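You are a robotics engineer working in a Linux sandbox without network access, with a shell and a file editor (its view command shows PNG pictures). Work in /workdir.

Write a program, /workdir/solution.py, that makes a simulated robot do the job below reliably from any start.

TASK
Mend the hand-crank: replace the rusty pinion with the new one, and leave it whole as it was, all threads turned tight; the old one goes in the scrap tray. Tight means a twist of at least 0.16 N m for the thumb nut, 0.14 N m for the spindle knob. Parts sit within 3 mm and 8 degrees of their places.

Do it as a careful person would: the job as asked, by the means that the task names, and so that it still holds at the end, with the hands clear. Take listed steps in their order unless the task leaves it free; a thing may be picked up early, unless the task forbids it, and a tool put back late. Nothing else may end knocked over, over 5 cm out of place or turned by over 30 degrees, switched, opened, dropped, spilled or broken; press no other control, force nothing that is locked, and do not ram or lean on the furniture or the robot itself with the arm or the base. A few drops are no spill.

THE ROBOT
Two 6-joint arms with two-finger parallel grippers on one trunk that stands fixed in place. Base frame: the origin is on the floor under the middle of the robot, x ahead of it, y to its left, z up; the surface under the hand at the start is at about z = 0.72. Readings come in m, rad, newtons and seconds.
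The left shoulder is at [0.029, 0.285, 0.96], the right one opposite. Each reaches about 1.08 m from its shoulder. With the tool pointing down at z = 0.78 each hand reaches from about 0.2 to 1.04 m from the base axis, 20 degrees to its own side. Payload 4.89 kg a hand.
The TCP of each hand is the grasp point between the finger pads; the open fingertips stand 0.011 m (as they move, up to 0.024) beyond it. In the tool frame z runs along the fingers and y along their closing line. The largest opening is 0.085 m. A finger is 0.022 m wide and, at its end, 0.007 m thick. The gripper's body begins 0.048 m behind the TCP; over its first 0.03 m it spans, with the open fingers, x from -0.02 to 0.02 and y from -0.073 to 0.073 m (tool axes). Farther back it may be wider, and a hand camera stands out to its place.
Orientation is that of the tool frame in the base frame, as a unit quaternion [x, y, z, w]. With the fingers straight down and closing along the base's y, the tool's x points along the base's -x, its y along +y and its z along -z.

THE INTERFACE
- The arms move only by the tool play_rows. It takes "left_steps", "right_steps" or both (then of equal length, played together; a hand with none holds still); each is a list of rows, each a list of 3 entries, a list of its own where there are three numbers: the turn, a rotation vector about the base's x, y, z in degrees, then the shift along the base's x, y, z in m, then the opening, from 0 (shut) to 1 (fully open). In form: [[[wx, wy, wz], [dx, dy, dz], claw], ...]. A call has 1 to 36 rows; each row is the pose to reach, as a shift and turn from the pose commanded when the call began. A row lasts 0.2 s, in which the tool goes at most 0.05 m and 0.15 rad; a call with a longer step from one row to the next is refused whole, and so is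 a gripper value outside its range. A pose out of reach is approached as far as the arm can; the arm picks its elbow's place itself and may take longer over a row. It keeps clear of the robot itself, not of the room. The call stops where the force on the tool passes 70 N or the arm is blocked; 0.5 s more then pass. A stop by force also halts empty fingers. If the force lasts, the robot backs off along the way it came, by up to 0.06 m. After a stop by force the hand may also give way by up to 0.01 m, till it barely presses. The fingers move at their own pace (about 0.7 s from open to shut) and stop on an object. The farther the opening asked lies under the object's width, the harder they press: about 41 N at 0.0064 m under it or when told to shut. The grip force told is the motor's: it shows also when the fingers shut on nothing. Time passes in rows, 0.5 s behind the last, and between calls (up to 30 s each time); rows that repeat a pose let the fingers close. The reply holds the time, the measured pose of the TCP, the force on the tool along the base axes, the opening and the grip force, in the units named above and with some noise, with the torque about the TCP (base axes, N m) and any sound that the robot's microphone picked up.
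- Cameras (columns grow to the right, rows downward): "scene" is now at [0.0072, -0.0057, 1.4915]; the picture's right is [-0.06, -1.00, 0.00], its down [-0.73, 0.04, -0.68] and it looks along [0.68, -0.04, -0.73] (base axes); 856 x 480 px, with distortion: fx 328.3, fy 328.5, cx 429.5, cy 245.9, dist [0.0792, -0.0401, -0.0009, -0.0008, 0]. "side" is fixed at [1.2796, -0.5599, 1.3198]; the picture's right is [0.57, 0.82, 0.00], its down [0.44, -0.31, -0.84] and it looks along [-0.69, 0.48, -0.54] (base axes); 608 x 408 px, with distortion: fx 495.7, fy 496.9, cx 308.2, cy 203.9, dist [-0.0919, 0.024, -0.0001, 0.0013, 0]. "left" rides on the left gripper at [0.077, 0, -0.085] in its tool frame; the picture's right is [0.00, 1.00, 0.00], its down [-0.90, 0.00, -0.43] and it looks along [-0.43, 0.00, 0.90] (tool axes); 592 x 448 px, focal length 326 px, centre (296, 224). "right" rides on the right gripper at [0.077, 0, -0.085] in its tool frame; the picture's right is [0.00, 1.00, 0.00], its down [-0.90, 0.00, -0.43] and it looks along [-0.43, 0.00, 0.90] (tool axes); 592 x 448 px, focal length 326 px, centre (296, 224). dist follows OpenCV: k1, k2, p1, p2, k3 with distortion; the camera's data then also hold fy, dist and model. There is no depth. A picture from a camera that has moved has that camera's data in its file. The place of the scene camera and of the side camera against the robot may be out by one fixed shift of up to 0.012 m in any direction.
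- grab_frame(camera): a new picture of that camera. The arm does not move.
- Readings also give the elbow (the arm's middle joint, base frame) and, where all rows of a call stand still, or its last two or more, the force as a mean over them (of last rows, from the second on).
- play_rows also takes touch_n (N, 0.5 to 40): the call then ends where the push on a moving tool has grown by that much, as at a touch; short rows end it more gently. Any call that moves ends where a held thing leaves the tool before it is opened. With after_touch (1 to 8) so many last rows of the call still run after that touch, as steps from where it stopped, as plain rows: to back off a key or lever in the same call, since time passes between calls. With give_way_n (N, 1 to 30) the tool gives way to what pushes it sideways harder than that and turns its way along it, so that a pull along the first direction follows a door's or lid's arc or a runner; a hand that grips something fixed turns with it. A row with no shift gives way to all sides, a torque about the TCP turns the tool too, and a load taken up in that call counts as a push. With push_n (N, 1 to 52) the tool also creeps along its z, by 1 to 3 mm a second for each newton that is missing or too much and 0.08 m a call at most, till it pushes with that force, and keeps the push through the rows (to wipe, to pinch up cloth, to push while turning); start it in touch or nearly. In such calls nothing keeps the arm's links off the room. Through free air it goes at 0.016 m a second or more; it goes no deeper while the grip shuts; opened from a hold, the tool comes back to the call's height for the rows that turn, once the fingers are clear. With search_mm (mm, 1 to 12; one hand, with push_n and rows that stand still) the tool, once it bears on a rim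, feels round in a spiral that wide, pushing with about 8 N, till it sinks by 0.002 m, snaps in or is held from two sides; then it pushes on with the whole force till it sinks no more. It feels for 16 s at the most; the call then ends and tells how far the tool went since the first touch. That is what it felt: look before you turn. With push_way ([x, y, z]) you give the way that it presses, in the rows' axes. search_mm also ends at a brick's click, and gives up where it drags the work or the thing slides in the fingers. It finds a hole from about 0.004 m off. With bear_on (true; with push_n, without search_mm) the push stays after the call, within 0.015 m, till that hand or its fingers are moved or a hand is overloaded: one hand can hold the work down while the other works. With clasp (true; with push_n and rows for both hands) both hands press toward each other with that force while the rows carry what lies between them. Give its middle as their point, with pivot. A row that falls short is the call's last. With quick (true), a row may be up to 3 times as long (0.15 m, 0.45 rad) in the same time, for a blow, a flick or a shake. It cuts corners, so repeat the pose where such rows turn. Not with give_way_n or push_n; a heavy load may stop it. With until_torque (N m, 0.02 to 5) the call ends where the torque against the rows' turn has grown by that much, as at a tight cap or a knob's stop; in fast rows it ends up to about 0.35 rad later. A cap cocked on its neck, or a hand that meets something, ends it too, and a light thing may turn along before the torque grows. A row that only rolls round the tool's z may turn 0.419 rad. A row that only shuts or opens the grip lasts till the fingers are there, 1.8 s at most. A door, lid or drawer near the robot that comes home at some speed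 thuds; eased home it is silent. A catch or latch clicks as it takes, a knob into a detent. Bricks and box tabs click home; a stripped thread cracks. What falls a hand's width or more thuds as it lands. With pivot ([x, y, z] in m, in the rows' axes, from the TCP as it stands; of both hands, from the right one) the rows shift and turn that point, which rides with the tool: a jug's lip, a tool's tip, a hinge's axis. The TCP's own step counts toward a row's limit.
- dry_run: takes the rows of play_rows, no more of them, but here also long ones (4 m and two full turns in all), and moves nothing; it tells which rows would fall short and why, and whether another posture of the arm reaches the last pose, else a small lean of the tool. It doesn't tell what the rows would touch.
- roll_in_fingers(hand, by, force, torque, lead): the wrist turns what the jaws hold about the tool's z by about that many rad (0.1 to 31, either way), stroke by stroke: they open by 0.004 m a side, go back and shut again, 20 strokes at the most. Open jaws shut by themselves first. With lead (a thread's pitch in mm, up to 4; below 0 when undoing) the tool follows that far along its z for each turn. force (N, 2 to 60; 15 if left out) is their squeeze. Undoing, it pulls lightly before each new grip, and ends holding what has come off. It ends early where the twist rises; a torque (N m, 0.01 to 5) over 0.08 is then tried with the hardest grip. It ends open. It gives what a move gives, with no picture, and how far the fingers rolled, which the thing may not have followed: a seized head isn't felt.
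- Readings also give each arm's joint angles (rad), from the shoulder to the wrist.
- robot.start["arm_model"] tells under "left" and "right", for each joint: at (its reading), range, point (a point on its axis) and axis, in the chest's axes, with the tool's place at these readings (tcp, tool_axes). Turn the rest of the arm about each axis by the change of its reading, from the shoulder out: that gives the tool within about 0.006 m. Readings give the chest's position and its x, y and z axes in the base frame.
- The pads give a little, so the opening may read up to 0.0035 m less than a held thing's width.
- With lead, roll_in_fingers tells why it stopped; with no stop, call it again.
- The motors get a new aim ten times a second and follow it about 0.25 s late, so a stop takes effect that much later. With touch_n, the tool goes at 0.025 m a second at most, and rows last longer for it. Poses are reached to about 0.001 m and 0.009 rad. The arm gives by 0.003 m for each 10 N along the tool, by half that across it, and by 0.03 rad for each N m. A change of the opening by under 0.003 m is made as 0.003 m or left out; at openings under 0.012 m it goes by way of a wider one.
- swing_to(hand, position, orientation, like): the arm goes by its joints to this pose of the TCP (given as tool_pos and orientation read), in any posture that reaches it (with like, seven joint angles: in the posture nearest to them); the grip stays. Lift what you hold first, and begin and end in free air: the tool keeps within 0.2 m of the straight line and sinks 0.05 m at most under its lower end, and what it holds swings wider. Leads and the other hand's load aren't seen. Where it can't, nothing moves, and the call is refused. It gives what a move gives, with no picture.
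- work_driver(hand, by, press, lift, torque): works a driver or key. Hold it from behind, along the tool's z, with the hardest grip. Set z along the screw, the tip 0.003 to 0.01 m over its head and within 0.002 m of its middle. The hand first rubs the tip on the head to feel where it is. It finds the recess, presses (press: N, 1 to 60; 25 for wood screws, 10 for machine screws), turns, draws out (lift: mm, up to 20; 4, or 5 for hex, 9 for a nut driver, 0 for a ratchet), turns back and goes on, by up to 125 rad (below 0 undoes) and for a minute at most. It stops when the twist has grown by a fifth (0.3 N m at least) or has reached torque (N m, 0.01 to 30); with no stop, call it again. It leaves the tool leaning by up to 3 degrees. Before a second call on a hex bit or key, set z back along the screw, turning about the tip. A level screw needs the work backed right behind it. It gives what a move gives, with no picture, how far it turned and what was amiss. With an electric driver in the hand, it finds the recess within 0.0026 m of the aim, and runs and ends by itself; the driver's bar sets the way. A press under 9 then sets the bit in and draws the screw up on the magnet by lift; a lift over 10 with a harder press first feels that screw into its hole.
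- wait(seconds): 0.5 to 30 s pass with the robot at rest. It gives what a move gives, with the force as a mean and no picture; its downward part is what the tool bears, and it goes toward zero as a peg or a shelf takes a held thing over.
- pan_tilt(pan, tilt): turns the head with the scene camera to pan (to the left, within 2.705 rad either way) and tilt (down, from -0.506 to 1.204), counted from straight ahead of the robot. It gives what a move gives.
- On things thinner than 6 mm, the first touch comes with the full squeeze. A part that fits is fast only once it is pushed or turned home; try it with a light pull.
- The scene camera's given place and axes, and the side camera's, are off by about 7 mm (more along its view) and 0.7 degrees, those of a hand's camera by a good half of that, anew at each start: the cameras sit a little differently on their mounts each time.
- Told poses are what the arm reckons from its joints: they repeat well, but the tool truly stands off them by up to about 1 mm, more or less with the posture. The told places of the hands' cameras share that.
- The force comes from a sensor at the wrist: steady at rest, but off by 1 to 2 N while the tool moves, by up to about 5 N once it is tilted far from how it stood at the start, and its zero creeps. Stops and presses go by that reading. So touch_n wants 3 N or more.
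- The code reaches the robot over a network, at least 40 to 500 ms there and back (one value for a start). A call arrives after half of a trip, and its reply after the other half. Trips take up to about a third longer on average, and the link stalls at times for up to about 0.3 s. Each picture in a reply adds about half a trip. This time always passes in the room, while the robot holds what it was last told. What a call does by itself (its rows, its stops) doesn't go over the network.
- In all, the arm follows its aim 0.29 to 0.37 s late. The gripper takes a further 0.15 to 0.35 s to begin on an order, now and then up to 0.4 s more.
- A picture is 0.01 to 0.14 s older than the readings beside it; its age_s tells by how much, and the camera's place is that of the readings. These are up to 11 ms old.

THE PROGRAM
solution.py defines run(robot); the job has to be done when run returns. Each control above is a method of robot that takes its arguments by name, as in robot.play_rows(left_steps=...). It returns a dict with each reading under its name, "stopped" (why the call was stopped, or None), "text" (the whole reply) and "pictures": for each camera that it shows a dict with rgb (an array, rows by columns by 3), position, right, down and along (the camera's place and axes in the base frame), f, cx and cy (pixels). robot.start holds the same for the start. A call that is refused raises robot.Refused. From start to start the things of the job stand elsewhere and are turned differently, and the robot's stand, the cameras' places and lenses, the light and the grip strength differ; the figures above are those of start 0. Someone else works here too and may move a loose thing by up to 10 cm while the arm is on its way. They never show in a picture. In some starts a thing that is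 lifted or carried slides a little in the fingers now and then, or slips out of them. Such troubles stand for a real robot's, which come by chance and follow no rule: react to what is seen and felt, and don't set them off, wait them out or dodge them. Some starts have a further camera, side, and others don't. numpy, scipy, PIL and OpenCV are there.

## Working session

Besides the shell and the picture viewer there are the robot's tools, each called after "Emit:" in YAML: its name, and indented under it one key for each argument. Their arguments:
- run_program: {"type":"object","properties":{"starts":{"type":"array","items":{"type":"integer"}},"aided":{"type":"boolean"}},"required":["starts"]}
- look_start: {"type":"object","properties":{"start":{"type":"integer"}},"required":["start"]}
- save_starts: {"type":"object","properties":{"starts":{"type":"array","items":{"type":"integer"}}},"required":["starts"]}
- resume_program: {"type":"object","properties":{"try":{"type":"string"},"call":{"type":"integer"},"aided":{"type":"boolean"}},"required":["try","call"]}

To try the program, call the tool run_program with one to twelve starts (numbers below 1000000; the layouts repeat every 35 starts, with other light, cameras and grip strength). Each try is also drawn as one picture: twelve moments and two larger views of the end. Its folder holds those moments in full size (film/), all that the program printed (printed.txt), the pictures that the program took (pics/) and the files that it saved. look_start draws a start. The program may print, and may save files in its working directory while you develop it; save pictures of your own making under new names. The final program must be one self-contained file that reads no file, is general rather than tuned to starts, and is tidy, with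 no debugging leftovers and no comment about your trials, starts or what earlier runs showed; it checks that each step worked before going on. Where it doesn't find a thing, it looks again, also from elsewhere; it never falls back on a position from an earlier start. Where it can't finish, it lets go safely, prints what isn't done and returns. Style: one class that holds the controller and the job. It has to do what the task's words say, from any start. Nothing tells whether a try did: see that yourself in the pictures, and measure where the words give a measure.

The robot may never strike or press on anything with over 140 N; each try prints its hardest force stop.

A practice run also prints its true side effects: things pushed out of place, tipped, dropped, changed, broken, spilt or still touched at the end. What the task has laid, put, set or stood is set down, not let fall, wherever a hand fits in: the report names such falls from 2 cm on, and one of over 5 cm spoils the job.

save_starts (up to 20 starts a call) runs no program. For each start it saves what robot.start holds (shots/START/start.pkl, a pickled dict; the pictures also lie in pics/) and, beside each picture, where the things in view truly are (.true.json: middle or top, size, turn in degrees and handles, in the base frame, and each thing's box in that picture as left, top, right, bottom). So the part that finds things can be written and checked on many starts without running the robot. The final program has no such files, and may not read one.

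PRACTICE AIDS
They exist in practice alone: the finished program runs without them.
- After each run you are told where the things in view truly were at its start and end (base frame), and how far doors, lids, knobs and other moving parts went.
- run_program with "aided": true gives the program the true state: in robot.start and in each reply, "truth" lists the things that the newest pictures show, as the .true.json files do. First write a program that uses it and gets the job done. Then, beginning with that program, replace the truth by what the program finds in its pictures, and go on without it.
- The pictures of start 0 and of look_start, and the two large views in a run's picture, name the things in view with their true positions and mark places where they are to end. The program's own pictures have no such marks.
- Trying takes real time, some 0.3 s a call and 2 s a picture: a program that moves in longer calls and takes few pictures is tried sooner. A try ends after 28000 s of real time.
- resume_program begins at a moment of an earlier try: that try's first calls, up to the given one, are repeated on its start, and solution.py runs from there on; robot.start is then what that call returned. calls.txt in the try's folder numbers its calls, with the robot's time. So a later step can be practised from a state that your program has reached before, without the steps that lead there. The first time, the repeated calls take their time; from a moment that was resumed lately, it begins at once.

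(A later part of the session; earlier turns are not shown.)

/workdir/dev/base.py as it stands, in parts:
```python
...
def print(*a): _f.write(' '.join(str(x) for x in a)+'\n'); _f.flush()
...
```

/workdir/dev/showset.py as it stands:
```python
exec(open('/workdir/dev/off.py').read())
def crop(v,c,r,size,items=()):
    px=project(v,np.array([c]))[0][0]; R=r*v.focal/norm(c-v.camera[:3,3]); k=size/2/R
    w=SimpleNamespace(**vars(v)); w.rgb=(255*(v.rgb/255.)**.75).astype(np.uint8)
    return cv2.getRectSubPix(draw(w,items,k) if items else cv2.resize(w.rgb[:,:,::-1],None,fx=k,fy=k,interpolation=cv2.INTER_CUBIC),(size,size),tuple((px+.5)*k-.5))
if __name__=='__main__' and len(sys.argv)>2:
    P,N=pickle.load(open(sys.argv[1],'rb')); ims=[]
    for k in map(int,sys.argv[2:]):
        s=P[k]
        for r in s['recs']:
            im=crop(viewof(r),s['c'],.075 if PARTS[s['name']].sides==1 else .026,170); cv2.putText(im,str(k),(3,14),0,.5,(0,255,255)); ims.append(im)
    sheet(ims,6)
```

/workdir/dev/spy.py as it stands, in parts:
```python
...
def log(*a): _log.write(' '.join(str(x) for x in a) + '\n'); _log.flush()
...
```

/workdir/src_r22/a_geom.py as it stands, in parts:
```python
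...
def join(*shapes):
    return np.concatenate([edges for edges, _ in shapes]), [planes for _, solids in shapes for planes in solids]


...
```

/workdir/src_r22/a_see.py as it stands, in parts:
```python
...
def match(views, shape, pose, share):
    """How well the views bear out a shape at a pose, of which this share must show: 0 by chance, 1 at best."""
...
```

```bash
cd /workdir && cat src/d_look.py
```

```text
    # ---- Looking ----

    def picture(self, camera=None):
        camera = camera or self.side
        self.call('wait', seconds=0.8)
        shot = self.robot.grab_frame(camera=camera)['pictures'][camera]
        screens = moved(self.hand, fingers(self.reading('finger_gap')))[1]
        return make_view(shot, self.mount.get(camera, np.eye(4)), screens)

    def look_round(self, point, ways, slant):
        """Pictures of a point from those of the (turn, lean, distance) ways that the arm can manage."""
        self.opening[self.side] = WIDE_OPEN
        heading, views = self.posture(shift(*point)).heading, []
        for yaw, tip, distance in ways:
            options = [(abs(aside) / 30 + back * 20 + over / 10 + higher * 20,
                        shift(z=higher) @ shift(*point) @ turn(z=heading) @ shift(-back) @ turn(y=-over)
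                        @ turn(z=yaw + aside) @ turn(y=-tip) @ shift(*apply(turn(y=-slant), distance * UP) - CAMERA))
                       for back, over in ((0, 0), (0.02, 0), (0.04, 0), (0.04, 6), (0.04, 12), (0.04, 20), (0.05, 30))
                       for aside in (-20, 0, 20) for higher in (0, 0.04)]
            try:
                hand = self.choose(options, WIDE_OPEN)
            except RuntimeError:
                continue
            self.travel(hand)
            views.append(self.picture())
        return views

    def find_board(self):
        """The felt board, as the head camera shows it."""
        for pan, tilt in ((0, 0.8), (0.4, 0.9), (-0.4, 0.9), (0, 1.1), (0, 0.5)):
            self.call('pan_tilt', pan=pan, tilt=tilt)
            view = self.picture('scene')
            ground = shift(0.8, 0, self.felt)
            cells = apply(ground, lattice(0.6, 0.01))
            pixels, shown = project(view, cells)
            green = greenness(sample(view.lab, pixels)[0]) * shown
            middles = cells[green > 0.5 * np.percentile(green, 95)] - ground[:3, 3]
            near_green = KDTree(middles).query(cells - ground[:3, 3], 250)[0][:, -1] < 0.15
            if near_green.any():
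                board, quality = locate([view], BOARD, [ground @ turn(z=yaw) for yaw in range(-135, 45, 3)],
                                        cells[near_green] - ground[:3, 3], 0.01, (9, 9, 9, 1, 1, 3))
                if quality > SURE:
                    self.board = shift(*board[:2, 3], self.felt) @ turn(z=yaw_of(board))
                    return self.map_surroundings(view, 0.15)
        raise RuntimeError('the felt board is nowhere to be seen')

    def overview(self, point):
        """A picture of the board's whole width at a point, from as nearly straight above as the arm reaches."""
        self.opening[self.side] = WIDE_OPEN
        below = self.board @ shift(np.clip(apply(inv(self.board), point)[0], -0.25, 0.25), -0.055)
        options = [(abs(tip) / 10, below @ turn(y=tip) @ shift(z=0.33) @ turn(z=90)) for tip in range(-44, 45, 2)]
        self.travel(self.choose(options, WIDE_OPEN))
        return self.picture()

    def spot(self, name, view):
        """Where on the board an overview has the tray or the crank's plate, and its match."""
        offsets = lattice(BOARD_SIZE[0], 0.01)
        offsets = offsets[np.abs(offsets[:, 1]) < BOARD_SIZE[1]] @ self.board[:3, :3].T
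        either_way = name == 'plate' and 'cover' in self.mounted
        poses = [shift(*self.board[:3, 3]) @ turn(z=yaw_of(self.at.get(name, self.board)) + yaw)
                 for yaw in range(-90, 270 if either_way else 90, 10)]
        view = behind(view, self.things('plate', 'tray', *self.mounted))
        return locate([view], self.crank() if name == 'plate' else TRAY, poses, offsets, 0.01, FLAT)

    def find_large(self, name):
        """Find the tray or the crank's plate, looking from other places if need be; tell its overview."""
        for along in (0, 0.15, -0.15, 0.3, -0.3):
            point = self.lookout.get(name, self.board[:3, 3]) + along * self.board[:3, 0]
            view = self.overview(point)
            pose, quality = self.spot(name, view)
            if quality > SURE and norm(pose[:3, 3] - point) > 0.02:
                point = pose[:3, 3]
                view = self.overview(point)
                pose, quality = self.spot(name, view)
            if quality > (SURE if name == 'plate' and 'cover' not in self.mounted else CERTAIN):
                self.at[name], self.lookout[name] = pose, point
                return view
        raise RuntimeError(f'the {name} is nowhere to be seen')

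    def map_surroundings(self, view, doubt):
        """Note what the arm must stay off: the leaflet's slope behind the board and whatever lies beyond its ends."""
        poses = [self.board @ shift(*self.leaflet) @ turn(z=yaw) for yaw in range(-12, 13, 3)]
        leaflet = locate([view], LEAFLET, poses, lattice(doubt, 0.008), 0.008, FLAT, 0.6)[0]
        self.leaflet = (inv(self.board) @ leaflet)[:2, 3]
        sheet = np.mgrid[-0.23:0.24:0.02, 0:0.33:0.02, 0.015:0.016].reshape(3, -1).T
        ends = np.mgrid[BOARD_SIZE[0] + 0.03:0.6:0.02, -0.2:0.21:0.02, 0.09:0.1].reshape(3, -1).T
        self.surroundings = np.vstack([apply(leaflet @ LEAFLET_SHEET, sheet), apply(self.board, ends),
                                       apply(self.board @ turn(z=180), ends)])

    def calibrate(self):
        """Find how the hand's camera truly sits, from pictures of the crank taken all round it."""
        crank, plate = self.crank(), self.at['plate']
        ways = ((150, 0, 0.23), (75, 0, 0.23), (40, 22, 0.23), (0, 0, 0.3), (-40, 22, 0.23), (-150, 0, 0.23),
                (-75, 0, 0.23))
        views = self.look_round(apply(plate, 0.023 * UP), ways, 15)
        sightings = [(view, *locate([view], crank, [plate], lattice(0.03, 0.003, (-0.01, 0, 0.01)), 0.003,
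                                    (5, 5, 8, 1, 1, 3))) for view in views]
        sightings = [(view, inv(view.camera) @ pose) for view, pose, quality in sightings if quality > SURE]
        if len(sightings) < 5:
            raise RuntimeError(CRAMPED if len(views) < 5 else 'the crank is not where it was')
        points = crank[0][::40, 0]

        def changed(numbers):
            return shift(*numbers[:3] * MM) @ turn(*numbers[3:6]), plate @ shift(*numbers[6:9] * MM) @ turn(z=numbers[9])

        def misses(numbers):
            mount, pose = changed(numbers)
            return np.ravel([apply(inv(view.camera @ mount) @ pose, points) - apply(seen, points)
                             for view, seen in sightings]) / MM

        solution = least_squares(misses, np.zeros(10))
        if np.std(solution.fun) > 0.8:
            raise RuntimeError('the pictures of the crank disagree')
        mount, plate = changed(solution.x)
        views = [view for view, _ in sightings]
        told = views[0].camera
        for view in views:
            view.camera = view.camera @ mount
        self.at['plate'] = fit(views, crank, plate, (5, 5, 3, 0, 0, 3), (3, 3, 2, 2, 2, 2), (5, 5, 5, 1, 1, 1))
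        self.mount[self.side] = inv(told) @ views[0].camera
        self.board[2, 3] = self.at['plate'][2, 3]

    def past_load(self, view):
        return behind(view, moved(self.pose_of(self.held), SHAPES[self.held])) if self.held else view

    def follow_crank(self, view):
        """Make sure of the plate's place from a close picture."""
        views = [self.past_load(view)]
        pose, quality = locate(views, self.crank(), [self.at['plate']], lattice(0.006, 0.002), 0.002, FLAT, 0.015)
        if quality < SURE:
            raise RuntimeError('the crank is not where it was')
        self.at['plate'] = pose
        self.at['plate'] = fit(views, self.on_crank('plate'), pose, (1, 1, 0, 0, 0, 1), (2, 2, 2))

    def follow_mounted(self, views, name, play, turns=(0,), heights=(0.0,)):
        """Measure how a part sits on the crank; tell its match."""
        poses = [self.pose_of(name) @ turn(z=yaw) for yaw in turns]
        pose, quality = locate(views, self.on_crank(name), poses, lattice(0, 1, heights), 0.001, play)
        if quality > SURE:
            self.mounted[name] = inv(self.at['plate']) @ pose
        return quality

    def follow_loose(self, name):
        """Make sure of a loose part's place from a close picture."""
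        piece, view = PARTS[name], self.picture()
        turns = (-10, 0, 10) if piece.keyed else (0,)
        pose, quality = locate([view], piece.shape, [self.at[name] @ turn(z=yaw) for yaw in turns],
                               lattice(0.0045, 0.0015), 0.0015, (3, 3, 0, 0, 0, 5 * piece.keyed))
        if quality < SURE:
            self.lose(name, 'is not where it was')
        self.at[name] = pose

    def has_colour(self, views, name, pose):
        """Whether what is seen at a pose has the colour of the part."""
        piece = PARTS[name]
        if not piece.hue:
            return True
        points = apply(pose, (piece.points + piece.middle) / 2)
        light, red, yellow = np.vstack([sample(view.lab, project(view, points)[0])[0] for view in views]).mean(0)
        coloured = np.hypot(red, yellow) > 0.15 * (light + 16)
        return coloured and piece.hue[0] < np.degrees(np.arctan2(yellow, red)) < piece.hue[1]

    def off_board(self, points):
        """How far outside the board's outline points are; below zero within it."""
        return (np.abs(apply(inv(self.board), points)[..., :2]) - BOARD_SIZE).max(-1)

    def changes(self, view):
        """Where an overview differs from the one taken before the current step."""
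        if self.before is None or not np.allclose(view.camera, self.before.camera, atol=0.015):
            return np.zeros(view.lab.shape[:2], bool)
        places = cast_all(view, self.felt + 0.03)
        pixels = project(self.before, places.reshape(-1, 3))[0].reshape(*places.shape[:2], 2)
        was, now = (cv2.GaussianBlur(lab, (0, 0), 2) for lab in (sample(self.before.lab, pixels), view.lab))
        return norm(now - was, axis=2) > 7

    def strange(self, view):
        """Where a picture shows neither felt nor table."""
        light = view.lab[..., :1] + 16
        tone, off = np.dstack([np.log(light) / 0.5, view.lab[..., 1:] / light / 0.14]), self.off_board(cast_all(view, self.felt))
        felt, table = (norm(tone - np.median(tone[where], 0), axis=2) < 1 for where in (off < 0, abs(off - 0.025) < 0.02))
        return ~felt & ~(table & (off > -0.01))

    def clues(self, view, depth):
        """Lines of sight to what has changed, or lies about unexplained: on each, where a part's middle may be."""
        eye, solids, lines = view.camera[:3, 3], self.things()[1], []
        for mask, anywhere in ((self.changes(view), True), (self.strange(view), False)):
            for pixel in blobs(mask)[:, None]:
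                ray = np.vstack([cast(view, pixel, self.felt + height) for height in np.arange(-0.002, 0.13, 0.003)])
                lowest = hidden(ray, eye, solids, 0 if anywhere else 0.004).sum()
                line = ray[lowest:lowest + round(depth / 0.003)]
                if (len(line) and (anywhere or not lowest) and project(view, line)[1][0]
                        and self.off_board(line[0]) < (0.3 if anywhere else 0.11)
                        and norm((self.surroundings - line[0])[:, :2], axis=1).min() > 0.015):
                    lines.append(line)
        return lines

    def inspect(self, name, line):
        """Look closely round a line of places for a part, however it lies; tell its pose and match."""
        piece = PARTS[name]
        small = piece.sides == 8
        reach, step, distance = (0.012, 0.002, 0.16) if small else (0.045, 0.005, 0.21)
        views = self.look_round(line.mean(0), [(yaw, 0, distance) for yaw in (100, 0, -100)], 26)
        views = [behind(view, self.things()) for view in views]
        places = (line[::1 if small else 2, None] + lattice(reach, step)).reshape(-1, 3)
        best = None, 0
        for turns in ways_to_lie(piece) if len(views) > 1 else ():
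            pose, quality = discover(views, piece.shape, piece.middle, turns, places, step, 1 if small else PETALS)
            if quality > best[1] + 0.03 and self.has_colour(views, name, pose):
                best = pose, quality
            if best[1] > 0.72 and not small:
                break
        return best

    def find(self, name, view):
        """Find a lost part, beginning with an overview: wherever there is a clue, on its pin, or where it last was."""
        piece, last = PARTS[name], self.lost[name]
        on_pin = apply(self.at['plate'] @ piece.seat, piece.middle + lattice(0, 1, np.arange(0, 1.7 * piece.entry, 0.0025)))
        depth = 0.018 if piece.sides == 8 else 0.066
        below = lattice(0, 1, np.arange(0, depth, 0.003)) + (*last[:2], self.felt)
        best, visited = (None, SURE), [-UP]
        for along in (0, -0.2, 0.2):
            view = self.overview(last + along * self.board[:3, 0]) if along else view
            lines = sorted(self.clues(view, depth), key=lambda line: norm((line[0] - last)[:2])
                           + (not self.has_colour([view], name, shift(*line[:6].mean(0) - piece.middle))))
            for line in lines[:5] + [on_pin, below]:
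                if best[1] < CERTAIN and norm(visited - line[0], axis=1).min() > 0.008:
                    visited.append(line[0])
                    best = max(best, self.inspect(name, line), key=lambda entry: entry[1])
            if best[0] is not None:
                return self.note(name, best[0])
        raise RuntimeError(f'the {name} is nowhere to be seen')

    def in_tray(self, view):
        """Whether something of a pinion's size covers the tray's red floor."""
        floor = np.mgrid[-0.048:0.049:0.002, -0.036:0.037:0.002, 0.016:0.017]
        pixels, shown = project(view, apply(self.at['tray'], floor.reshape(3, -1).T))
        red = -greenness(sample(view.lab, pixels)[0])
        rusty = shown & (red > 0.1) & (red < 0.7 * np.median(red[shown]))
        return ndimage.uniform_filter(rusty.reshape(floor.shape[1:3]) * 1.0, 9, mode='constant').max() > 0.55

    def free_spot(self, name, view):
        """A pose for a part on free felt near the crank, with room kept for the larger parts."""
        cell = 0.005
        grid = np.mgrid[-BOARD_SIZE[0]:BOARD_SIZE[0]:cell, -BOARD_SIZE[1]:BOARD_SIZE[1]:cell, 0:1][..., 0]
        cells = apply(self.board, grid.reshape(3, -1).T)
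        pixels, shown = project(view, cells)
        green = sample(ndimage.minimum_filter(cv2.GaussianBlur(greenness(view.lab), (0, 0), 1), 3), pixels)[0]
        free = shown & (green > 0.45 * np.percentile(green[shown], 70))
        if name in self.at and abs(self.at[name][2, 3] - self.felt) < 0.003:
            free |= hidden(cells, view.camera[:3, 3], moved(self.at[name], SHAPES[name])[1], 0.007)
        free &= ~hidden(cells, view.camera[:3, 3], self.things(name)[1], 0)
        spots = cells.reshape(*grid.shape[1:], 3)[::2, ::2].reshape(-1, 3)
        waiting = [other for other in ('cover', 'crank arm') if other in self.mounted and 'new pinion' not in self.mounted]
        for other in waiting + [name]:
            piece = PARTS[other]
            gap = open_round(piece.width)
            room = ndimage.distance_transform_edt(np.pad(free.reshape(grid.shape[1:]), 1))[1:-1, 1:-1] * cell
            tips = apply(piece.grip, [(0, gap / 2 + 0.008, 0), (0, -gap / 2 - 0.008, 0)])
            outline = np.vstack([piece.shape[0][::12, 0], tips])
            options = []
            for yaw in yaw_of(self.board) + np.arange(0, 360, 30):
                places = apply(inv(self.board), spots[:, None] + apply(turn(z=yaw), outline))
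                margin = ndimage.map_coordinates(room, ((places[..., :2] + BOARD_SIZE) / cell).T, order=1).min(0)
                cost = 3 * norm(spots - self.at['plate'][:3, 3], axis=1) + 3 * np.maximum(1 - margin / 0.032, 0)
                options += [(cost[i], shift(*spots[i]) @ turn(z=yaw) @ piece.grip) for i in np.flatnonzero(margin > 0.009)]
            spot = self.choose(options, gap, other) @ inv(piece.grip)
            if other == name:
                return spot
            taken = KDTree(apply(spot, outline)[:, :2])
            free = free & (taken.query(cells[:, :2])[0] > 0.01)
```

```bash
cd /workdir && cat src/e_job.py
```

```text
    # ---- Handling parts ----

    def grip_on(self, name):
        """The best of the proper ways to hold a part as it now lies, in the part's frame."""
        piece, pose = PARTS[name], self.pose_of(name)
        options = [(0, pose @ turn(z=360 * i / piece.sides) @ piece.grip) for i in range(piece.sides)]
        options.append((1, pose @ piece.grip @ turn(z=180)))
        return inv(pose) @ self.choose(options, open_round(piece.width), name)

    def reach_for(self, grasp, width, aside=np.zeros(3)):
        """Bring the open fingers down round a part, or down aside of it and then round it."""
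        self.set_gap(open_round(width))
        beside = shift(*aside) @ grasp
        self.glide(beside @ shift(z=0.03), 0.01)
        if self.feel(beside, 0.003) > 0.003:
            self.failed.append(grasp)
            raise RuntimeError('something is in the way of the fingers')
        self.settle(beside)
        if aside.any():
            self.glide(grasp, 0.0006, touch_n=5)

    def hold(self, name, pose, width):
        """Shut the fingers on a part that is at a pose."""
        self.set_gap(0)
        if abs(self.reading('finger_gap') - width) > 0.0045:
            self.failed.append(self.hand)
            self.lose(name, 'is not between the fingers')
        self.forget(name)
        self.held, self.in_hand, self.held_width = name, inv(self.hand) @ pose, self.reading('finger_gap')

    def release(self):
        """Open the fingers and draw them back along the tool."""
        aside = np.zeros(3)
        if self.held:
            aside = self.pose_of(self.held)[:3, :3] @ PARTS[self.held].aside
            self.note(self.held, self.pose_of(self.held))
        self.set_gap(open_round(self.reading('finger_gap')))
        if aside.any():
            self.glide(shift(*aside) @ self.hand, 0.002)
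        self.glide(self.hand @ shift(z=HOVER), 0.008)
        self.set_gap(WIDE_OPEN)

    def roll(self, name, way, torque):
        """Turn a threaded part by some strokes, on (way 1) or off (way -1); tell why that stopped."""
        stopped = self.call('roll_in_fingers', hand=self.side, by=25 * way, lead=PARTS[name].pitch * way, force=22,
                            torque=torque)
        self.opening[self.side] = self.reading('finger_gap')
        if 'nothing' in stopped or 'left the tool' in stopped:
            self.lose(name, 'is no longer between the fingers')
        return stopped

    def unscrew(self, name):
        """Undo a threaded part and keep hold of it."""
        piece = PARTS[name]
        top = apply(self.at['plate'] @ piece.seat @ piece.grip, piece.entry * UP)
        for _ in range(6):
            nearly_off = self.hand[2, 3] > top[2] - 0.002
            if 'come off' in self.roll(name, -1, BREAK_LOOSE):
                return self.hold(name, self.hand @ inv(piece.grip) @ shift(z=-0.0015), piece.width)
            self.glide(shift(*top[:2], min(self.hand[2, 3], top[2])) @ turn(z=yaw_of(self.hand)))
            if nearly_off:
                return self.hold(name, self.hand @ inv(piece.grip), piece.width)
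        self.lose(name, 'has not come off its thread')

    def tighten(self, name):
        """Run a threaded part down until the twist has risen to what is tight."""
        piece = PARTS[name]
        home = self.at['plate'] @ piece.seat @ piece.grip
        for _ in range(6):
            before = self.hand[2, 3]
            if 'torque' in self.roll(name, 1, TIGHT):
                return
            height = max(before - 2.6 * piece.pitch * MM, home[2, 3])
            self.glide(shift(*home[:2, 3], height) @ turn(z=yaw_of(self.hand)))
        self.lose(name, 'has not come tight')

    def reach_on_crank(self, name):
        """Look once more from close by and bring the fingers round a part on its pin."""
        piece, grip = PARTS[name], self.grip_on(name)
        self.travel(shift(z=HOVER + piece.entry) @ self.pose_of(name) @ grip)
        view = self.picture()
        self.follow_crank(view)
        if name == 'crank arm':
            self.follow_mounted([view], name, (0.5, 0.5, 1, 6, 2, 5), range(-30, 31, 5))
        pose = self.pose_of(name)
        self.reach_for(pose @ grip, piece.width, pose[:3, :3] @ piece.aside)

    def take_from_crank(self, name):
        """Undo a part if it is threaded, and lift it off its pin."""
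        piece = PARTS[name]
        self.reach_on_crank(name)
        pose, seat = self.pose_of(name), self.at['plate'] @ piece.seat
        if piece.pitch:
            self.unscrew(name)
        else:
            self.hold(name, pose, piece.width)
            self.glide(shift(*seat[:2, 3], pose[2, 3] + 0.002) @ turn(z=yaw_of(pose)) @ inv(self.in_hand), 0.002)
        level = self.hand
        clear = shift(z=max(seat[2, 3] + piece.entry - self.pose_of(name)[2, 3], 0) + 0.005) @ level
        if self.glide(clear, 0.004, touch_n=10) and self.glide(clear, 0.002, touch_n=10):
            self.glide(level, 0.004, touch_n=10)
            self.lose(name, 'sticks on its pin')

    def pick_up(self, name):
        """Take a loose part by its proper grip and lift it; stand it up first if that can't be had."""
        piece = PARTS[name]
        try:
            grip = self.grip_on(name) if tilt_of(self.at[name]) < 50 else None
        except RuntimeError:
            grip = None
        if grip is None:
            self.stand_up(name)
            grip = self.grip_on(name)
        self.travel(self.at[name] @ grip @ shift(z=HOVER))
        self.follow_loose(name)
        pose = self.at[name]
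        self.reach_for(pose @ grip, piece.width, pose[:3, :3] @ piece.aside)
        self.hold(name, pose, piece.width)
        self.measure_hold(self.picture())
        self.rise(0.02)

    def stand_up(self, name):
        """With a leaning hand, bring a part that lies fallen over or far off to the free spot, upright."""
        piece, pose = PARTS[name], self.at[name]
        if not piece.waist:
            raise RuntimeError(f'the {name} cannot be taken as it lies')
        middle, width, tilt = apply(pose, np.array(piece.waist[:3]) * MM), piece.waist[3] * MM, tilt_of(pose)
        ground = apply(pose, piece.points)[:, 2].min()
        headings = [np.degrees(np.arctan2(pose[1, 2], pose[0, 2]))] if 12 < tilt < 168 else range(0, 360, 15)
        options = []
        for towards, tip, way_round in product(headings, range(-45, 51, 5), (0, 180)):
            hand = (shift(*middle) @ turn(z=towards) @ turn(y=tip) @ shift(-0.006 * np.sin(np.radians(tip)), 0, 0.016)
                    @ turn(z=way_round))
            lift = max(ground + 0.0015 - apply(hand, fingertips(width))[:, 2].min(), 0)
            options.append((abs(tilt - tip) / 30, shift(z=lift) @ hand))
        grasp = self.choose(options, open_round(width), name)
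        self.travel(grasp @ shift(z=HOVER))
        self.reach_for(grasp, width)
        self.hold(name, pose, width)
        self.rise(0.03)
        spot, options = self.refuge, []
        for yaw, tip in product(range(0, 360, 15), range(-50, 51, 5)):
            pose = turn(z=yaw) @ turn(y=tip) @ self.in_hand
            hand = shift(*(apply(spot, piece.middle) - apply(pose, piece.middle))) @ pose @ inv(self.in_hand)
            askew = abs(wrap(yaw_of(pose) - yaw_of(spot), 180)) * (piece.sides == 1)
            options.append((tilt_of(pose) / 20 + askew / 20, self.resting(hand, self.felt)))
        self.set_down(self.choose(options, open_round(width)))
        self.lose(name, 'has been stood up')

    def measure_hold(self, view):
        """See how the part sits between the fingers."""
        piece, frame = PARTS[self.held], self.hand @ shift(*self.in_hand[:3, 3])
        in_frame = inv(frame) @ self.pose_of(self.held)
        turns = (-10, 0, 10) if piece.shape is PINION else (0,)
        pose, quality = locate([view], moved(in_frame, piece.shape), [frame @ turn(z=yaw) for yaw in turns],
                               lattice(0.004, 0.001) @ frame[:3, :3].T, 0.001, (2, 2, 0, 0, 0, 8 * piece.keyed))
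        if quality > SURE:
            self.in_hand = inv(self.hand) @ pose @ in_frame

    def resting(self, hand, height):
        """A hand pose raised or lowered until the load, or a fingertip, is at a height."""
        return shift(z=height - apply(hand, self.load())[:, 2].min()) @ hand

    def set_down(self, hand):
        """Carry the held part to a hand pose, lower it until it stands and let go."""
        self.travel(shift(z=0.018) @ hand)
        if self.feel(hand, beyond=0.008) > 0.014:
            self.failed.append(hand)
        self.release()

    def lay_aside(self):
        piece = PARTS[self.held]
        spin = yaw_of(piece.grip @ self.in_hand) * (piece.sides == 8)
        self.set_down(self.refuge @ turn(z=spin) @ inv(self.in_hand))

    def insert(self, name):
        """Put the held part over its pin and lower it home, or onto the start of its thread."""
        piece, gear = PARTS[name], yaw_of(self.mounted['gear'])
        seat = piece.seat @ turn(z={'new pinion': -3 * gear, 'crank arm': gear}.get(name, 0))
        turns = range(0, 360, 30) if piece.sides == 8 else (0,)
        options = [(0, self.at['plate'] @ seat @ turn(z=yaw) @ inv(self.in_hand)) for yaw in turns]
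        hand = self.choose(options, open_round(piece.width))
        seat = inv(self.at['plate']) @ hand @ self.in_hand
        self.travel(shift(z=piece.entry + 0.03) @ hand)
        view, in_hand, plate = self.picture(), self.in_hand, self.at['plate']
        self.measure_hold(view)
        if self.droop() or norm((self.in_hand - in_hand)[:3, 3]) > 0.0015:
            raise RuntimeError(f'the {name} has slid in the fingers')
        self.follow_crank(view)
        if name == 'cover':
            # It hides too much of the crank for this picture to better the earlier one.
            if norm((self.at['plate'] - plate)[:3, 3]) > 0.003:
                raise RuntimeError('the crank is not where it was')
            self.at['plate'] = plate
        self.work_home(self.at['plate'] @ seat)

    def work_home(self, seat):
        """Lower the held part along its pin; where it bears on something too soon, try a little to each side."""
        name, piece = self.held, PARTS[self.held]
        over = shift(z=piece.snug + 0.004) @ seat @ inv(self.in_hand)
        if self.feel(over, 0.003) > 0.003:
            raise RuntimeError(f'something is in the way of the {name}')
        if piece.pitch:
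            self.settle(over)
            self.feel(shift(z=-0.004) @ over, 0.0006, 0.003)
            return self.note(name, self.pose_of(name))
        for x, y, yaw in FEELING_ROUND:
            home = seat @ shift(x * MM, y * MM) @ turn(z=yaw * piece.slack) @ inv(self.in_hand)
            self.settle(shift(z=self.hand[2, 3] - home[2, 3]) @ home)
            if self.feel(home, beyond=0.002) < piece.guided:
                return
            self.rise(0.003)
            if self.droop():
                break
        raise RuntimeError(f'the {name} does not go home')

    def is_home(self, name):
        """Whether a part is down on its seat: a threaded one is felt for with shut fingers, any other looked at."""
        piece, view = PARTS[name], self.picture()
        self.mounted[name] = shift(*piece.seat[:3, 3]) @ turn(z=yaw_of(self.mounted[name]))
        self.follow_crank(view)
        if piece.pitch:
            top = apply(self.pose_of(name), (2 * piece.middle[2] + tip_length(0)) * UP)
            self.set_gap(0)
            proud = self.feel(shift(*top) @ turn(z=yaw_of(self.hand)), beyond=0.004)
            self.rise()
            self.set_gap(WIDE_OPEN)
            return abs(proud) < 0.003
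        quality = self.follow_mounted([view], name, (0.5, 0.5, 3, 1, 1, 3), heights=np.arange(0, 0.012, 0.001))
        return quality > SURE and self.mounted[name][2, 3] < piece.seat[2, 3] + 0.005

    # ---- The job ----

    def prepare(self):
        """Find the crank, the tray and the new pinion."""
        for self.side in OUTWARD:
            self.park()
        self.find_board()
        self.at = {'plate': self.board.copy()}
        self.mounted = {name: PARTS[name].seat for name in (*OVER_THE_PINION, 'rusty pinion')}
        self.mounted['gear'] = shift(SPINDLE * MM, 0, 0.016)
        self.map_surroundings(self.find_large('plate'), 0.05)
        self.use_arm(self.better_arm())
        view = self.find_large('plate')
        self.board = fit([view], BOARD, self.board, (15, 15, 0, 0, 0, 3), (12, 8, 5, 3, 2))
        self.map_surroundings(view, 0.03)
        self.find_large('tray')
        self.lost['new pinion'] = self.at['plate'][:3, 3]
        self.find('new pinion', view)
        self.bring_in_reach()

    def leeway(self, plate, side=None, names=PARTS):
        """The least reach or room that an arm has to spare at the crank's parts."""
        arms = [self.posture(plate @ PARTS[name].seat @ PARTS[name].grip, side) for name in names]
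        room = KDTree(self.surroundings).query([arm.links for arm in arms])[0].min() - LINK_RADIUS
        return min(room + 0.01, *(arm.spare for arm in arms))

    def better_arm(self):
        return max(OUTWARD, key=lambda side: (min(self.leeway(self.at['plate'], side), 0.025), side == self.side))

    def use_arm(self, side):
        """Go on with one arm, its camera trued up and the other arm out of the way."""
        if side != self.side:
            self.park()
            self.side = side
        if side not in self.mount:
            self.find_large('plate')
            self.calibrate()

    def bring_in_reach(self):
        self.use_arm(self.better_arm())
        if self.leeway(self.at['plate']) < 0.015:
            self.draw_near()

    def draw_near(self):
        """Slide the crank by its knob or spindle until the arm reaches all of its parts with ease."""
        plate = self.at['plate']
        outline = apply(plate, PLATE[0][::4, 0])
        others = KDTree(self.things('plate', *self.mounted)[0][len(BOARD[0]):, 0, :2])
        overhang = max(self.off_board(outline).max(), 0)
        ways = (way for way in sorted(lattice(0.14, 0.004), key=norm)
                if self.off_board(outline + way).max() <= overhang
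                and others.query((outline + way)[:, :2])[0].min() > 0.008
                and self.leeway(shift(*way) @ plate) > 0.022)
        way = next(ways, None)
        if way is None:
            raise RuntimeError('there is no room to bring the crank within reach')
        knob = PARTS['knob']
        grip = inv(plate) @ self.choose([(0, plate @ knob.seat @ turn(z=yaw) @ knob.grip) for yaw in range(0, 360, 45)],
                                        open_round(knob.width), 'knob')
        self.travel(shift(z=HOVER) @ plate @ grip)
        self.follow_crank(self.picture())
        self.reach_for(self.at['plate'] @ grip, knob.width)
        self.set_gap(0)
        for move in (0.002 * UP, way, -0.002 * UP):
            self.glide(shift(*move) @ self.hand, 0.002, rest=1)
        self.release()

    def survey(self, name):
        """Look the board over before a step: have the crank in reach, the part found and a free spot for it."""
        other, = set(OUTWARD) - {self.side}
        self.use_arm(other if self.trouble == CRAMPED else self.side)
        if name in self.lost:
            view = self.overview(self.lookout['plate'])
            plate, quality = self.spot('plate', view)
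            if quality > SURE:
                self.at['plate'] = plate
            self.find(name, view)
        view = self.find_large('plate')
        if (name in self.mounted or self.stands_on_felt(name)) and self.leeway(self.at['plate'], names=[name]) < 0.012:
            self.bring_in_reach()
            view = self.find_large('plate')
        self.before, self.trouble = view, None
        self.refuge = self.free_spot(name, view)

    def take(self, name):
        if name in self.mounted:
            self.take_from_crank(name)
        else:
            self.pick_up(name)

    def stands_on_felt(self, name):
        pose = self.pose_of(name)
        return tilt_of(pose) < 5 and abs(pose[2, 3] - self.felt) < 0.003

    def take_off(self, name):
        """Take a part off the crank, or from wherever else it lies amiss, and lay it on the felt."""
        self.survey(name)
        if not self.stands_on_felt(name):
            self.take(name)
            self.lay_aside()
            self.at[name] = shift(*self.at[name][:2, 3], self.felt) @ turn(z=yaw_of(self.at[name]))
            self.follow_loose(name)

    def over_tray(self, name, in_hand):
        """The hand pose that stands a part in the tray, leaning as little as the reach allows."""
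        piece, tray = PARTS[name], self.at['tray']
        load = np.vstack([fingertips(piece.width), apply(in_hand, piece.points)])
        heading, options = self.posture(tray).heading, []
        for tip in range(0, 56, 5):
            for aside, roll in product(range(-60, 61, 15) if tip else (0,), (0, 90, -90)):
                hand = turn(z=heading + aside) @ turn(y=-tip) @ turn(z=roll)
                hand = shift(*-apply(hand @ in_hand, piece.middle)[:2], -apply(hand, load)[:, 2].min()) @ hand
                cost = tip / 25 + abs(aside) / 200 + (tip > 20 and not roll)
                options += [(cost + np.hypot(x, y) * 20, shift(*apply(tray, (x, y, 0.004))) @ hand)
                            for x in np.linspace(-0.03, 0.03, 5) for y in (-0.017, 0, 0.017)]
        return self.choose(options, open_round(piece.width), name)

    def scrap(self, name):
        """Stand a part in the scrap tray, unless it is seen to be there."""
        if self.in_tray(self.find_large('tray')) and name not in self.mounted:
            return self.forget(name)
        self.survey(name)
        self.over_tray(name, inv(PARTS[name].grip))     # fails before the part is taken if this arm will not do
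        self.take(name)
        for _ in range(3):
            self.travel(shift(z=HOVER) @ self.over_tray(name, self.in_hand))
            tray = self.at['tray']
            poses = [tray @ turn(z=yaw) for yaw in range(-90, 90, 6)]
            pose, quality = locate([self.past_load(self.picture())], TRAY, poses, lattice(0.11, 0.004), 0.004, FLAT)
            if quality < SURE:
                raise RuntimeError('the tray is not where it was')
            self.at['tray'] = pose
            if norm((pose - tray)[:3, 3]) < 0.01:
                break
        self.set_down(self.over_tray(name, self.in_hand))
        if not self.in_tray(self.find_large('tray')):
            self.lose(name, 'is not in the tray')
        self.forget(name)

    def put_on(self, name):
        """Put a part on its seat, tighten it if it is threaded, and see that it is home."""
        piece = PARTS[name]
        self.survey(name)
        if name not in self.mounted:
            if not self.stands_on_felt(name):
                self.take_off(name)
                self.survey(name)
            if 'cover' not in self.mounted:
                view, = self.look_round(self.pose_of('gear')[:3, 3], [(0, 0, 0.2)], 15)
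                self.follow_crank(view)
                self.follow_mounted([view], 'gear', (0.3, 0.3, 0, 0, 0, 3), (-3, 0, 3))
            self.pick_up(name)
            self.insert(name)
        elif piece.pitch:
            self.reach_on_crank(name)
        else:
            self.travel(self.pose_of(name) @ self.grip_on(name) @ shift(z=HOVER))
        if piece.pitch:
            self.tighten(name)
        self.release()
        if not self.is_home(name):
            self.take_off(name)
            raise RuntimeError(f'the {name} was not down on its seat')

    def let_go(self):
        """Lay down what is held, and get the hand clear."""
        for _ in range(3):
            try:
                if self.held:
                    self.rise(0.01)
                    self.lay_aside()
                elif self.hand[2, 3] < self.felt + 0.13:
                    self.release()
                return
            except (RuntimeError, self.robot.Refused):
                continue

    def attempt(self, step, *arguments):
        """Do a step, beginning it again after a mishap; tell whether it could be done."""
        self.trouble = None
        for _ in range(TRIES):
            try:
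                step(*arguments)
                return True
            except (RuntimeError, self.robot.Refused) as mishap:
                self.trouble = str(mishap)
                self.let_go()
        return False

    def mend(self):
        steps = {'find the crank, the tray and the new pinion': (self.prepare,),
                 **{f'take off the {name}': (self.take_off, name) for name in OVER_THE_PINION},
                 'scrap the rusty pinion': (self.scrap, 'rusty pinion'),
                 **{f'put on the {name}': (self.put_on, name) for name in ('new pinion', *OVER_THE_PINION[::-1])}}
        for number, step in enumerate(steps.values()):
            if not self.attempt(*step):
                print(f'Stopped because {self.trouble}. Not done: {", ".join(list(steps)[number:])}.')
                break
        self.attempt(self.park)


def run(robot):
    CrankMender(robot).mend()
```

```bash
cd /workdir && cat dev/t_find.py && cat dev/spy.py && cat dev/ed.py && ls dev data && cat dev/x_drop.py
```

```text
import os; os.environ['OPENBLAS_NUM_THREADS']='1'
import sys; A=sys.argv[1:]; sys.argv=sys.argv[:1]
exec(open('/workdir/dev/showset.py').read()); cv2.setNumThreads(1)
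P,N=pickle.load(open(A[0],'rb'))
def one(k):
    s=P[k] if k>=0 else N[-k]; rng=np.random.default_rng(abs(k)); m=mender(s['recs'][0]); piece=PARTS[s['name']]; big=piece.sides==1
    V=[viewof(r) for r in s['recs']]; m.look_round=lambda *a:V
    c=s['c']+np.r_[rng.uniform(-1,1,2)*(.02 if big else .005),0]; low=max(m.felt,c[2]-rng.uniform(.01,.04) if big else c[2]-rng.uniform(.004,.012))
    line=lattice(0,1,np.arange(20 if big else 6)*.003)+(*c[:2],low); res=[]
    def spy(*a):
        r=_d(*a); res.append(r); return r
    global discover; discover=spy; t=time.time(); p,q=m.inspect(s['name'],line); discover=_d
    txt=' '.join('%d:%.2f/%.0f'%(tilt_of(a),b,(apply(a,piece.points)[:,2].min()-m.felt)*1e4) for a,b in res if b>.3).replace('0.','.')
    if k<0: return k,q,'%d %s %s'%(k,s['name'].split()[-1 if 'rusty' not in s['name'] else 0],txt),p
    mid=np.array({'crank arm':(0,.0295,.022),'cover':(.013,0,.0145)}.get(s['name'],piece.middle))
    e=norm(apply(p,mid)-s['c'])*1000 if p is not None else 99; bad=p is None or e>3 or abs(tilt_of(p)-s['truth']['tilt'])>6
    return k,q,'%s%d %s t%d e%.1f %s %.0fs'%('BAD '*bool(bad),k,s['name'].split()[-1 if 'rusty' not in s['name'] else 0],s['truth']['tilt'],e,txt,time.time()-t),p
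_d=discover
import multiprocessing as mp
ks=eval(A[1]); out=mp.Pool(2).map(one,ks,1); pickle.dump(out,open('/tmp/out.pkl','wb'))
for i,o in enumerate(out): print(o[2],end=' | ' if i%2==0 else '\n')
if len(A)>2:
    ims=[]
    for k,q,t,p in out:
        s=P[k] if k>=0 else N[-k]
        for r in s['recs']:
            im=crop(viewof(r),s['c'],.06 if PARTS[s['name']].sides==1 else .022,200,[(SHAPES[s['name']],p)] if p is not None else []); cv2.putText(im,'%d %.2f'%(k,q),(3,14),0,.5,(0,255,255)); ims.append(im)
    sheet(ims,6)


# ======== development logging ========
import json, pickle, sys, time, traceback
_w0 = time.time()
_log = open('log.txt', 'w')
def log(*a): _log.write(' '.join(str(x) for x in a) + '\n'); _log.flush()
def ps(p): return '(%.1f %.1f %.1f y%.1f t%.1f)' % (*(p[:3, 3] * 1000), yaw_of(p), tilt_of(p))
_NAMES = {id(v): k for k, v in dict(BOARD=BOARD, LEAFLET=LEAFLET, TRAY=TRAY, PINION=PINION, COVER=COVER, ARM=ARM, KNOB=KNOB, NUT=NUT).items()}
_locate = locate
def locate(views, shape, poses, offsets, step, play, *a):
    t = time.process_time(); r = _locate(views, shape, poses, offsets, step, play, *a); f = sys._getframe(1)
    log('    locate', f.f_code.co_name, _NAMES.get(id(shape), f.f_locals.get('name', '')), ps(r[0]), 'q=%.2f' % r[1], 'd', ps(inv(poses[len(poses) // 2]) @ r[0]) if len(offsets) < 200 else '', '%.1fs' % (time.process_time() - t))
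    return r
_discover = discover
def discover(views, shape, *a):
    t = time.process_time(); r = _discover(views, shape, *a)
    log('    locate inspect', _NAMES.get(id(shape)), ps(r[0]), 'q=%.2f' % r[1], '%.1fs' % (time.process_time() - t))
    return r
TRUE = {'knob': ('spindle knob', (0, 0, .0075)), 'crank arm': ('crank arm', (0, .0295, .022)), 'rear nut': ('thumb nut', (0, 0, .006)), 'front nut': ('thumb nut', (0, 0, .006)), 'cover': ('gear cover', (.013, 0, .0145)),
        'rusty pinion': ('rusty pinion', (0, 0, .0115)), 'new pinion': ('new pinion', (0, 0, .0115)), 'plate': ('crank back plate', (0, 0, .042)), 'gear': ('large gear', (0, 0, .029)), 'tray': ('scrap tray', (0, 0, .011))}
class Spy(CrankMender):
    shots = []; notes = []
    def call(s, control, **k):
        try:
            return super().call(control, **k)
        finally:
            r = s.state
            if control != 'wait' or r['stopped'] or 'heard' in r['text']:
                f = sys._getframe(1); names = []
                while f and f.f_code.co_name not in ('attempt', 'mend', 'run'):
                    if f.f_code.co_name not in ('play', 'glide', 'call'): names.append(f.f_code.co_name)
                    f = f.f_back
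                extra = [l[:150] for l in r['text'].split('\n') if not l.startswith(('left', 'right', 'clock', 'chest', 'head'))]
                log('  t%.0f w%.0f %s %s F%s g%.1f/%.0f' % (r['clock'], time.time() - _w0, '<'.join(names[:2]), ps(s.hand), s.reading('contact_force'), s.reading('finger_gap') * 1000, s.reading('grasp_force')), ' / '.join(e for e in extra if 'played' not in e or r['stopped']))
    def picture(s, camera=None):
        grab = s.robot.grab_frame; got = {}
        class R:
            def __getattr__(_, n): return getattr(robot0, n)
            def grab_frame(_, **k): got.update(grab(**k)); return got
        robot0, s.robot = s.robot, R()
        try: v = super().picture(camera)
        finally: s.robot = robot0
        tr = got.get('truth') or []; out = []
        for n in [*s.at, *s.mounted] + ([s.held] if s.held else []):
            c = [t for t in tr if t['name'] == TRUE[n][0] and 'centre' in t]
            if not c: continue
            p = s.pose_of(n); m = apply(p, TRUE[n][1]); t = min(c, key=lambda t: norm(np.array(t['centre']) - m)); d = (np.array(t['centre']) - m) * 1000
            dy = wrap(t['yaw'] - yaw_of(p), 30 if 'pinion' in n else 180 if n == 'tray' else 360) * (n not in PARTS or PARTS[n].keyed)
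            if np.abs(d).max() > (4 if n == 'tray' else 1.6) or abs(dy) > 2 or abs(t['tilt'] - tilt_of(p)) > 2 or n == s.held: out.append('%s%s dy%.0f tilt%d' % (n, np.round(d, 1), dy, t['tilt']))
        for n in s.lost:
            out += ['LOST %s %s tilt%d' % (n, t['centre'], t['tilt']) for t in tr if t['name'] == TRUE[n][0] and 'centre' in t]
        log('   PIC', len(s.shots), sys._getframe(1).f_code.co_name, '; '.join(out) if s.side in s.mount else '')
        s.shots.append(dict(by=sys._getframe(1).f_code.co_name, cam=v.camera.copy(), truth=tr, hand=s.hand, gap=s.reading('finger_gap'), vars=pickle.dumps({k: x for k, x in vars(s).items() if k not in ('robot', 'state', 'before')})))
        return v
    def attempt(s, step, *a):
        log('STEP', step.__name__, *[x for x in a if isinstance(x, str)])
        def wrapped(*a):
            try: return step(*a)
            except Exception as e:
                log('TROUBLE', e); s.notes.append('t%.0f %s: %s' % (s.state['clock'], step.__name__, e)); raise
        return super().attempt(wrapped, *a)
def run(robot):
    m = Spy(robot); t = time.process_time(); w = time.time()
    try: m.mend()
    except Exception: log(traceback.format_exc()); print('CRASH', traceback.format_exc()[-200:])
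    finally:
        pickle.dump(m.shots, open('shots.pkl', 'wb')); print('cpu %.0f wall %s+%.0f' % (time.process_time() - t, time.strftime('%H:%M:%S', time.gmtime(_w0)), time.time() - _w0), m.notes)
def sub(p, a, b):
    p='/workdir/src/'+p+'.py' if '.' not in p else p
    s=open(p).read(); assert s.count(a)==1, (p, a, s.count(a)); open(p,'w').write(s.replace(a,b))
def between(p, a, b, new):
    p='/workdir/src/'+p+'.py' if '.' not in p else p
    s=open(p).read(); i=s.index(a); j=s.index(b,i) if b else len(s); open(p,'w').write(s[:i]+new+s[j:])
data:
cal
model
r17
r18
r20
r21
r22
set21.pkl
set22.pkl

dev:
base.py
collect.py
dimdefs.py
dims.py
e1.py
e10.py
e11.py
e2.py
e3.py
e4.py
e5.py
e6.py
e7.py
e8.py
e9.py
ed.py
eng.py
episodes.py
lib.py
mkset.py
off.py
pv.py
showset.py
spy.py
t_board.py
t_cal.py
t_clue.py
t_find.py
t_geo.py
t_reg.py
vis.py
x_drop.py
x_prep.py
x_small.py

def _trial(s, rng):
    s.survey('cover'); s.take('cover')
    piece = PARTS['cover']; s.measure_hold(s.picture())
    e = rng.uniform(-1, 1, 3) * (1.0, 1.0, 0.6); log('  ERR', e.round(2))
    s.in_hand = s.in_hand @ shift(e[0] * MM, e[1] * MM) @ turn(z=e[2])
    t = s.state['clock']; seat = s.at['plate'] @ piece.seat
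    s.travel(shift(z=piece.entry + 0.01) @ seat @ inv(s.in_hand))
    s.work_home(seat); s.notes.append('in%.0f' % (s.state['clock'] - t)); s.release(); s.is_home('cover')
def _probe(s):
    s.survey('cover'); s.reach_on_crank('cover'); p = s.pose_of('cover')
    s.glide(s.hand @ shift(-0.006), 0.0003, touch_n=3.5); s.notes.append('probe x=%.1f y=%.1f' % tuple((inv(p) @ s.hand)[:2, 3] * 1000))
    s.glide(s.hand @ shift(0.009), 0.002); s.release()
def _drop(s, name, rng):
    s.survey(name); on = name in s.mounted; s.take(name)
    piece = PARTS[name]; a = s.hand
    b = (s.refuge if on else s.at['plate'] @ piece.seat) @ inv(s.in_hand)
    u = np.clip(rng.uniform(0.45, 1.1), 0, 1); u = 1 - u if on else u
    g = shift(*(a[:2, 3] * (1 - u) + b[:2, 3] * u)) @ turn(z=yaw_of(a) + u * wrap(yaw_of(b) - yaw_of(a)) * (piece.sides == 1))
    s.travel(s.resting(g, s.felt + 0.096))
    s.opening[s.side] = min(s.reading('finger_gap') + 0.005, WIDE_OPEN); d = (b - a)[:3, 3] * (1, 1, 0); d = d / norm(d) * 0.004 * (0 < u < 1)
    s.play([(np.zeros(3), d * k) for k in (1, 2, 3, 4)]); s.call('wait', seconds=1)
    try: s.lose(name, 'dropped')
    except RuntimeError: pass
    s.let_go()
def _mend(s):
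    rng = np.random.default_rng(int(abs(s.state['right_tool_pos'][0]) * 1e4))
    if s.attempt(s.prepare): return
    for n in OVER_THE_PINION[:4]:
        if s.attempt(s.take_off, n): return
    s.attempt(_probe, s)
    for k in range(3):
        if s.attempt(_trial, s, rng): break
    global TRIES; TRIES = 4
    for n in ('knob', 'front nut', 'crank arm', 'cover', 'new pinion', 'rusty pinion'):
        k = len(s.notes)
        if s.attempt(_drop, s, n, rng): s.notes[k:] = ['no drop ' + n]; continue
        k = len(s.notes); bad = s.attempt(s.take_off, n)
        s.notes[k:] = ['%s %s%d' % (n.split()[-1], 'FAIL' if bad else 'ok', len(s.notes) - k)]
        if bad and n == 'cover': break
Spy.mend = _mend
```

```bash
cd /workdir && cat > dev/qstat.py <<'E'
import sys,glob,re,collections,numpy as np
D=collections.defaultdict(list)
for d in sys.argv[1:]:
  for f in glob.glob('/workdir/data/%s/*/log.txt'%d):
    step=''
    for l in open(f):
        if l.startswith('STEP'): step=' '.join(l.split()[2:])
        m=re.match(r'\s+locate (\w+) (.*?)\(.*q=([-\d.]+)',l)
        if m: D[(m[1],m[2].strip(),step.replace('rear ','').replace('front ',''))].append(float(m[3]))
for k in sorted(D):
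    v=np.sort(D[k]); print(k,len(v),v[:4],'med %.2f max %.2f'%(np.median(v),v[-1]))
E
python3 dev/qstat.py r22; cat dev/showset.py; cat dev/off.py
```

```text
('calibrate', '', '') 84 [0.69 0.69 0.7  0.71] med 0.78 max 0.82
('find_board', 'BOARD', '') 12 [0.85 0.87 0.87 0.87] med 0.89 max 0.92
('follow_crank', '', 'cover') 39 [0.63 0.64 0.65 0.66] med 0.83 max 0.90
('follow_crank', '', 'crank arm') 30 [0.73 0.73 0.74 0.75] med 0.77 max 0.85
('follow_crank', '', 'knob') 32 [0.74 0.74 0.75 0.75] med 0.78 max 0.83
('follow_crank', '', 'new pinion') 31 [0.62 0.63 0.64 0.66] med 0.71 max 0.76
('follow_crank', '', 'nut') 61 [0.68 0.7  0.7  0.71] med 0.84 max 0.90
('follow_crank', '', 'rusty pinion') 12 [0.59 0.6  0.61 0.61] med 0.64 max 0.69
('follow_loose', 'ARM', 'crank arm') 21 [0.59 0.74 0.77 0.77] med 0.83 max 0.87
('follow_loose', 'COVER', 'cover') 21 [0.85 0.86 0.86 0.86] med 0.88 max 0.90
('follow_loose', 'KNOB', 'knob') 21 [0.48 0.51 0.52 0.53] med 0.65 max 0.76
('follow_loose', 'NUT', 'nut') 49 [0.03 0.8  0.83 0.84] med 0.90 max 0.93
('follow_loose', 'PINION', 'new pinion') 12 [0.54 0.61 0.62 0.63] med 0.65 max 0.68
('follow_loose', 'PINION', 'rusty pinion') 4 [0.34 0.42 0.47 0.53] med 0.44 max 0.53
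('follow_mounted', 'cover', 'cover') 9 [0.85 0.87 0.87 0.87] med 0.87 max 0.88
('follow_mounted', 'crank arm', 'crank arm') 21 [0.57 0.58 0.6  0.63] med 0.68 max 0.76
('follow_mounted', 'gear', 'cover') 9 [0.59 0.6  0.61 0.62] med 0.62 max 0.65
('follow_mounted', 'gear', 'new pinion') 11 [0.59 0.59 0.59 0.61] med 0.62 max 0.65
('follow_mounted', 'new pinion', 'new pinion') 10 [0.54 0.57 0.59 0.6 ] med 0.61 max 0.68
('map_surroundings', 'LEAFLET', '') 24 [0.1  0.11 0.16 0.18] med 0.36 max 0.60
('measure_hold', '', 'cover') 18 [0.82 0.83 0.83 0.83] med 0.85 max 0.87
('measure_hold', '', 'crank arm') 18 [0.54 0.61 0.64 0.64] med 0.69 max 0.84
('measure_hold', '', 'knob') 18 [0.24 0.3  0.33 0.34] med 0.37 max 0.40
('measure_hold', '', 'new pinion') 21 [0.41 0.42 0.45 0.46] med 0.55 max 0.59
('measure_hold', '', 'nut') 41 [0.43 0.45 0.46 0.57] med 0.67 max 0.86
('measure_hold', '', 'rusty pinion') 3 [0.41 0.5  0.56] med 0.50 max 0.56
('scrap', 'TRAY', 'rusty pinion') 10 [0.67 0.71 0.76 0.76] med 0.77 max 0.80
('spot', 'TRAY', '') 12 [0.77 0.81 0.81 0.83] med 0.84 max 0.90
('spot', 'TRAY', 'rusty pinion') 42 [0.34 0.37 0.75 0.76] med 0.85 max 0.91
('spot', 'plate', '') 28 [0.69 0.7  0.7  0.71] med 0.74 max 0.79
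('spot', 'plate', 'cover') 47 [0.12 0.13 0.13 0.14] med 0.56 max 0.84
('spot', 'plate', 'crank arm') 21 [0.72 0.72 0.74 0.75] med 0.80 max 0.86
('spot', 'plate', 'knob') 23 [0.7  0.71 0.72 0.72] med 0.77 max 0.84
('spot', 'plate', 'new pinion') 24 [0.26 0.27 0.27 0.27] med 0.66 max 0.75
('spot', 'plate', 'nut') 60 [0.76 0.77 0.77 0.77] med 0.80 max 0.86
('spot', 'plate', 'rusty pinion') 49 [0.17 0.19 0.19 0.19] med 0.56 max 0.69
exec(open('/workdir/dev/off.py').read())
def crop(v,c,r,size,items=()):
    px=project(v,np.array([c]))[0][0]; R=r*v.focal/norm(c-v.camera[:3,3]); k=size/2/R
    w=SimpleNamespace(**vars(v)); w.rgb=(255*(v.rgb/255.)**.75).astype(np.uint8)
    return cv2.getRectSubPix(draw(w,items,k) if items else cv2.resize(w.rgb[:,:,::-1],None,fx=k,fy=k,interpolation=cv2.INTER_CUBIC),(size,size),tuple((px+.5)*k-.5))
if __name__=='__main__' and len(sys.argv)>2:
    P,N=pickle.load(open(sys.argv[1],'rb')); ims=[]
    for k in map(int,sys.argv[2:]):
        s=P[k]
        for r in s['recs']:
            im=crop(viewof(r),s['c'],.075 if PARTS[s['name']].sides==1 else .026,170); cv2.putText(im,str(k),(3,14),0,.5,(0,255,255)); ims.append(im)
    sheet(ims,6)
# offline harness: the real class on recorded pictures
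exec(open('/workdir/dev/lib.py').read())
exec(''.join(open(f'/workdir/src/{f}.py').read() for f in ('c_move','d_look','e_job')))
def mender(r):
    m=object.__new__(CrankMender); m.lost={}; m.before=None; m.lookout={}; m.trouble=None; m.leaflet=(0,.19); m.surroundings=-UP[None]; vars(m).update(pickle.loads(pickle.dumps(r['vars']))); return m
def true(r,n): return [t for t in r['truth'] if t['name']==n and 'centre' in t]
```

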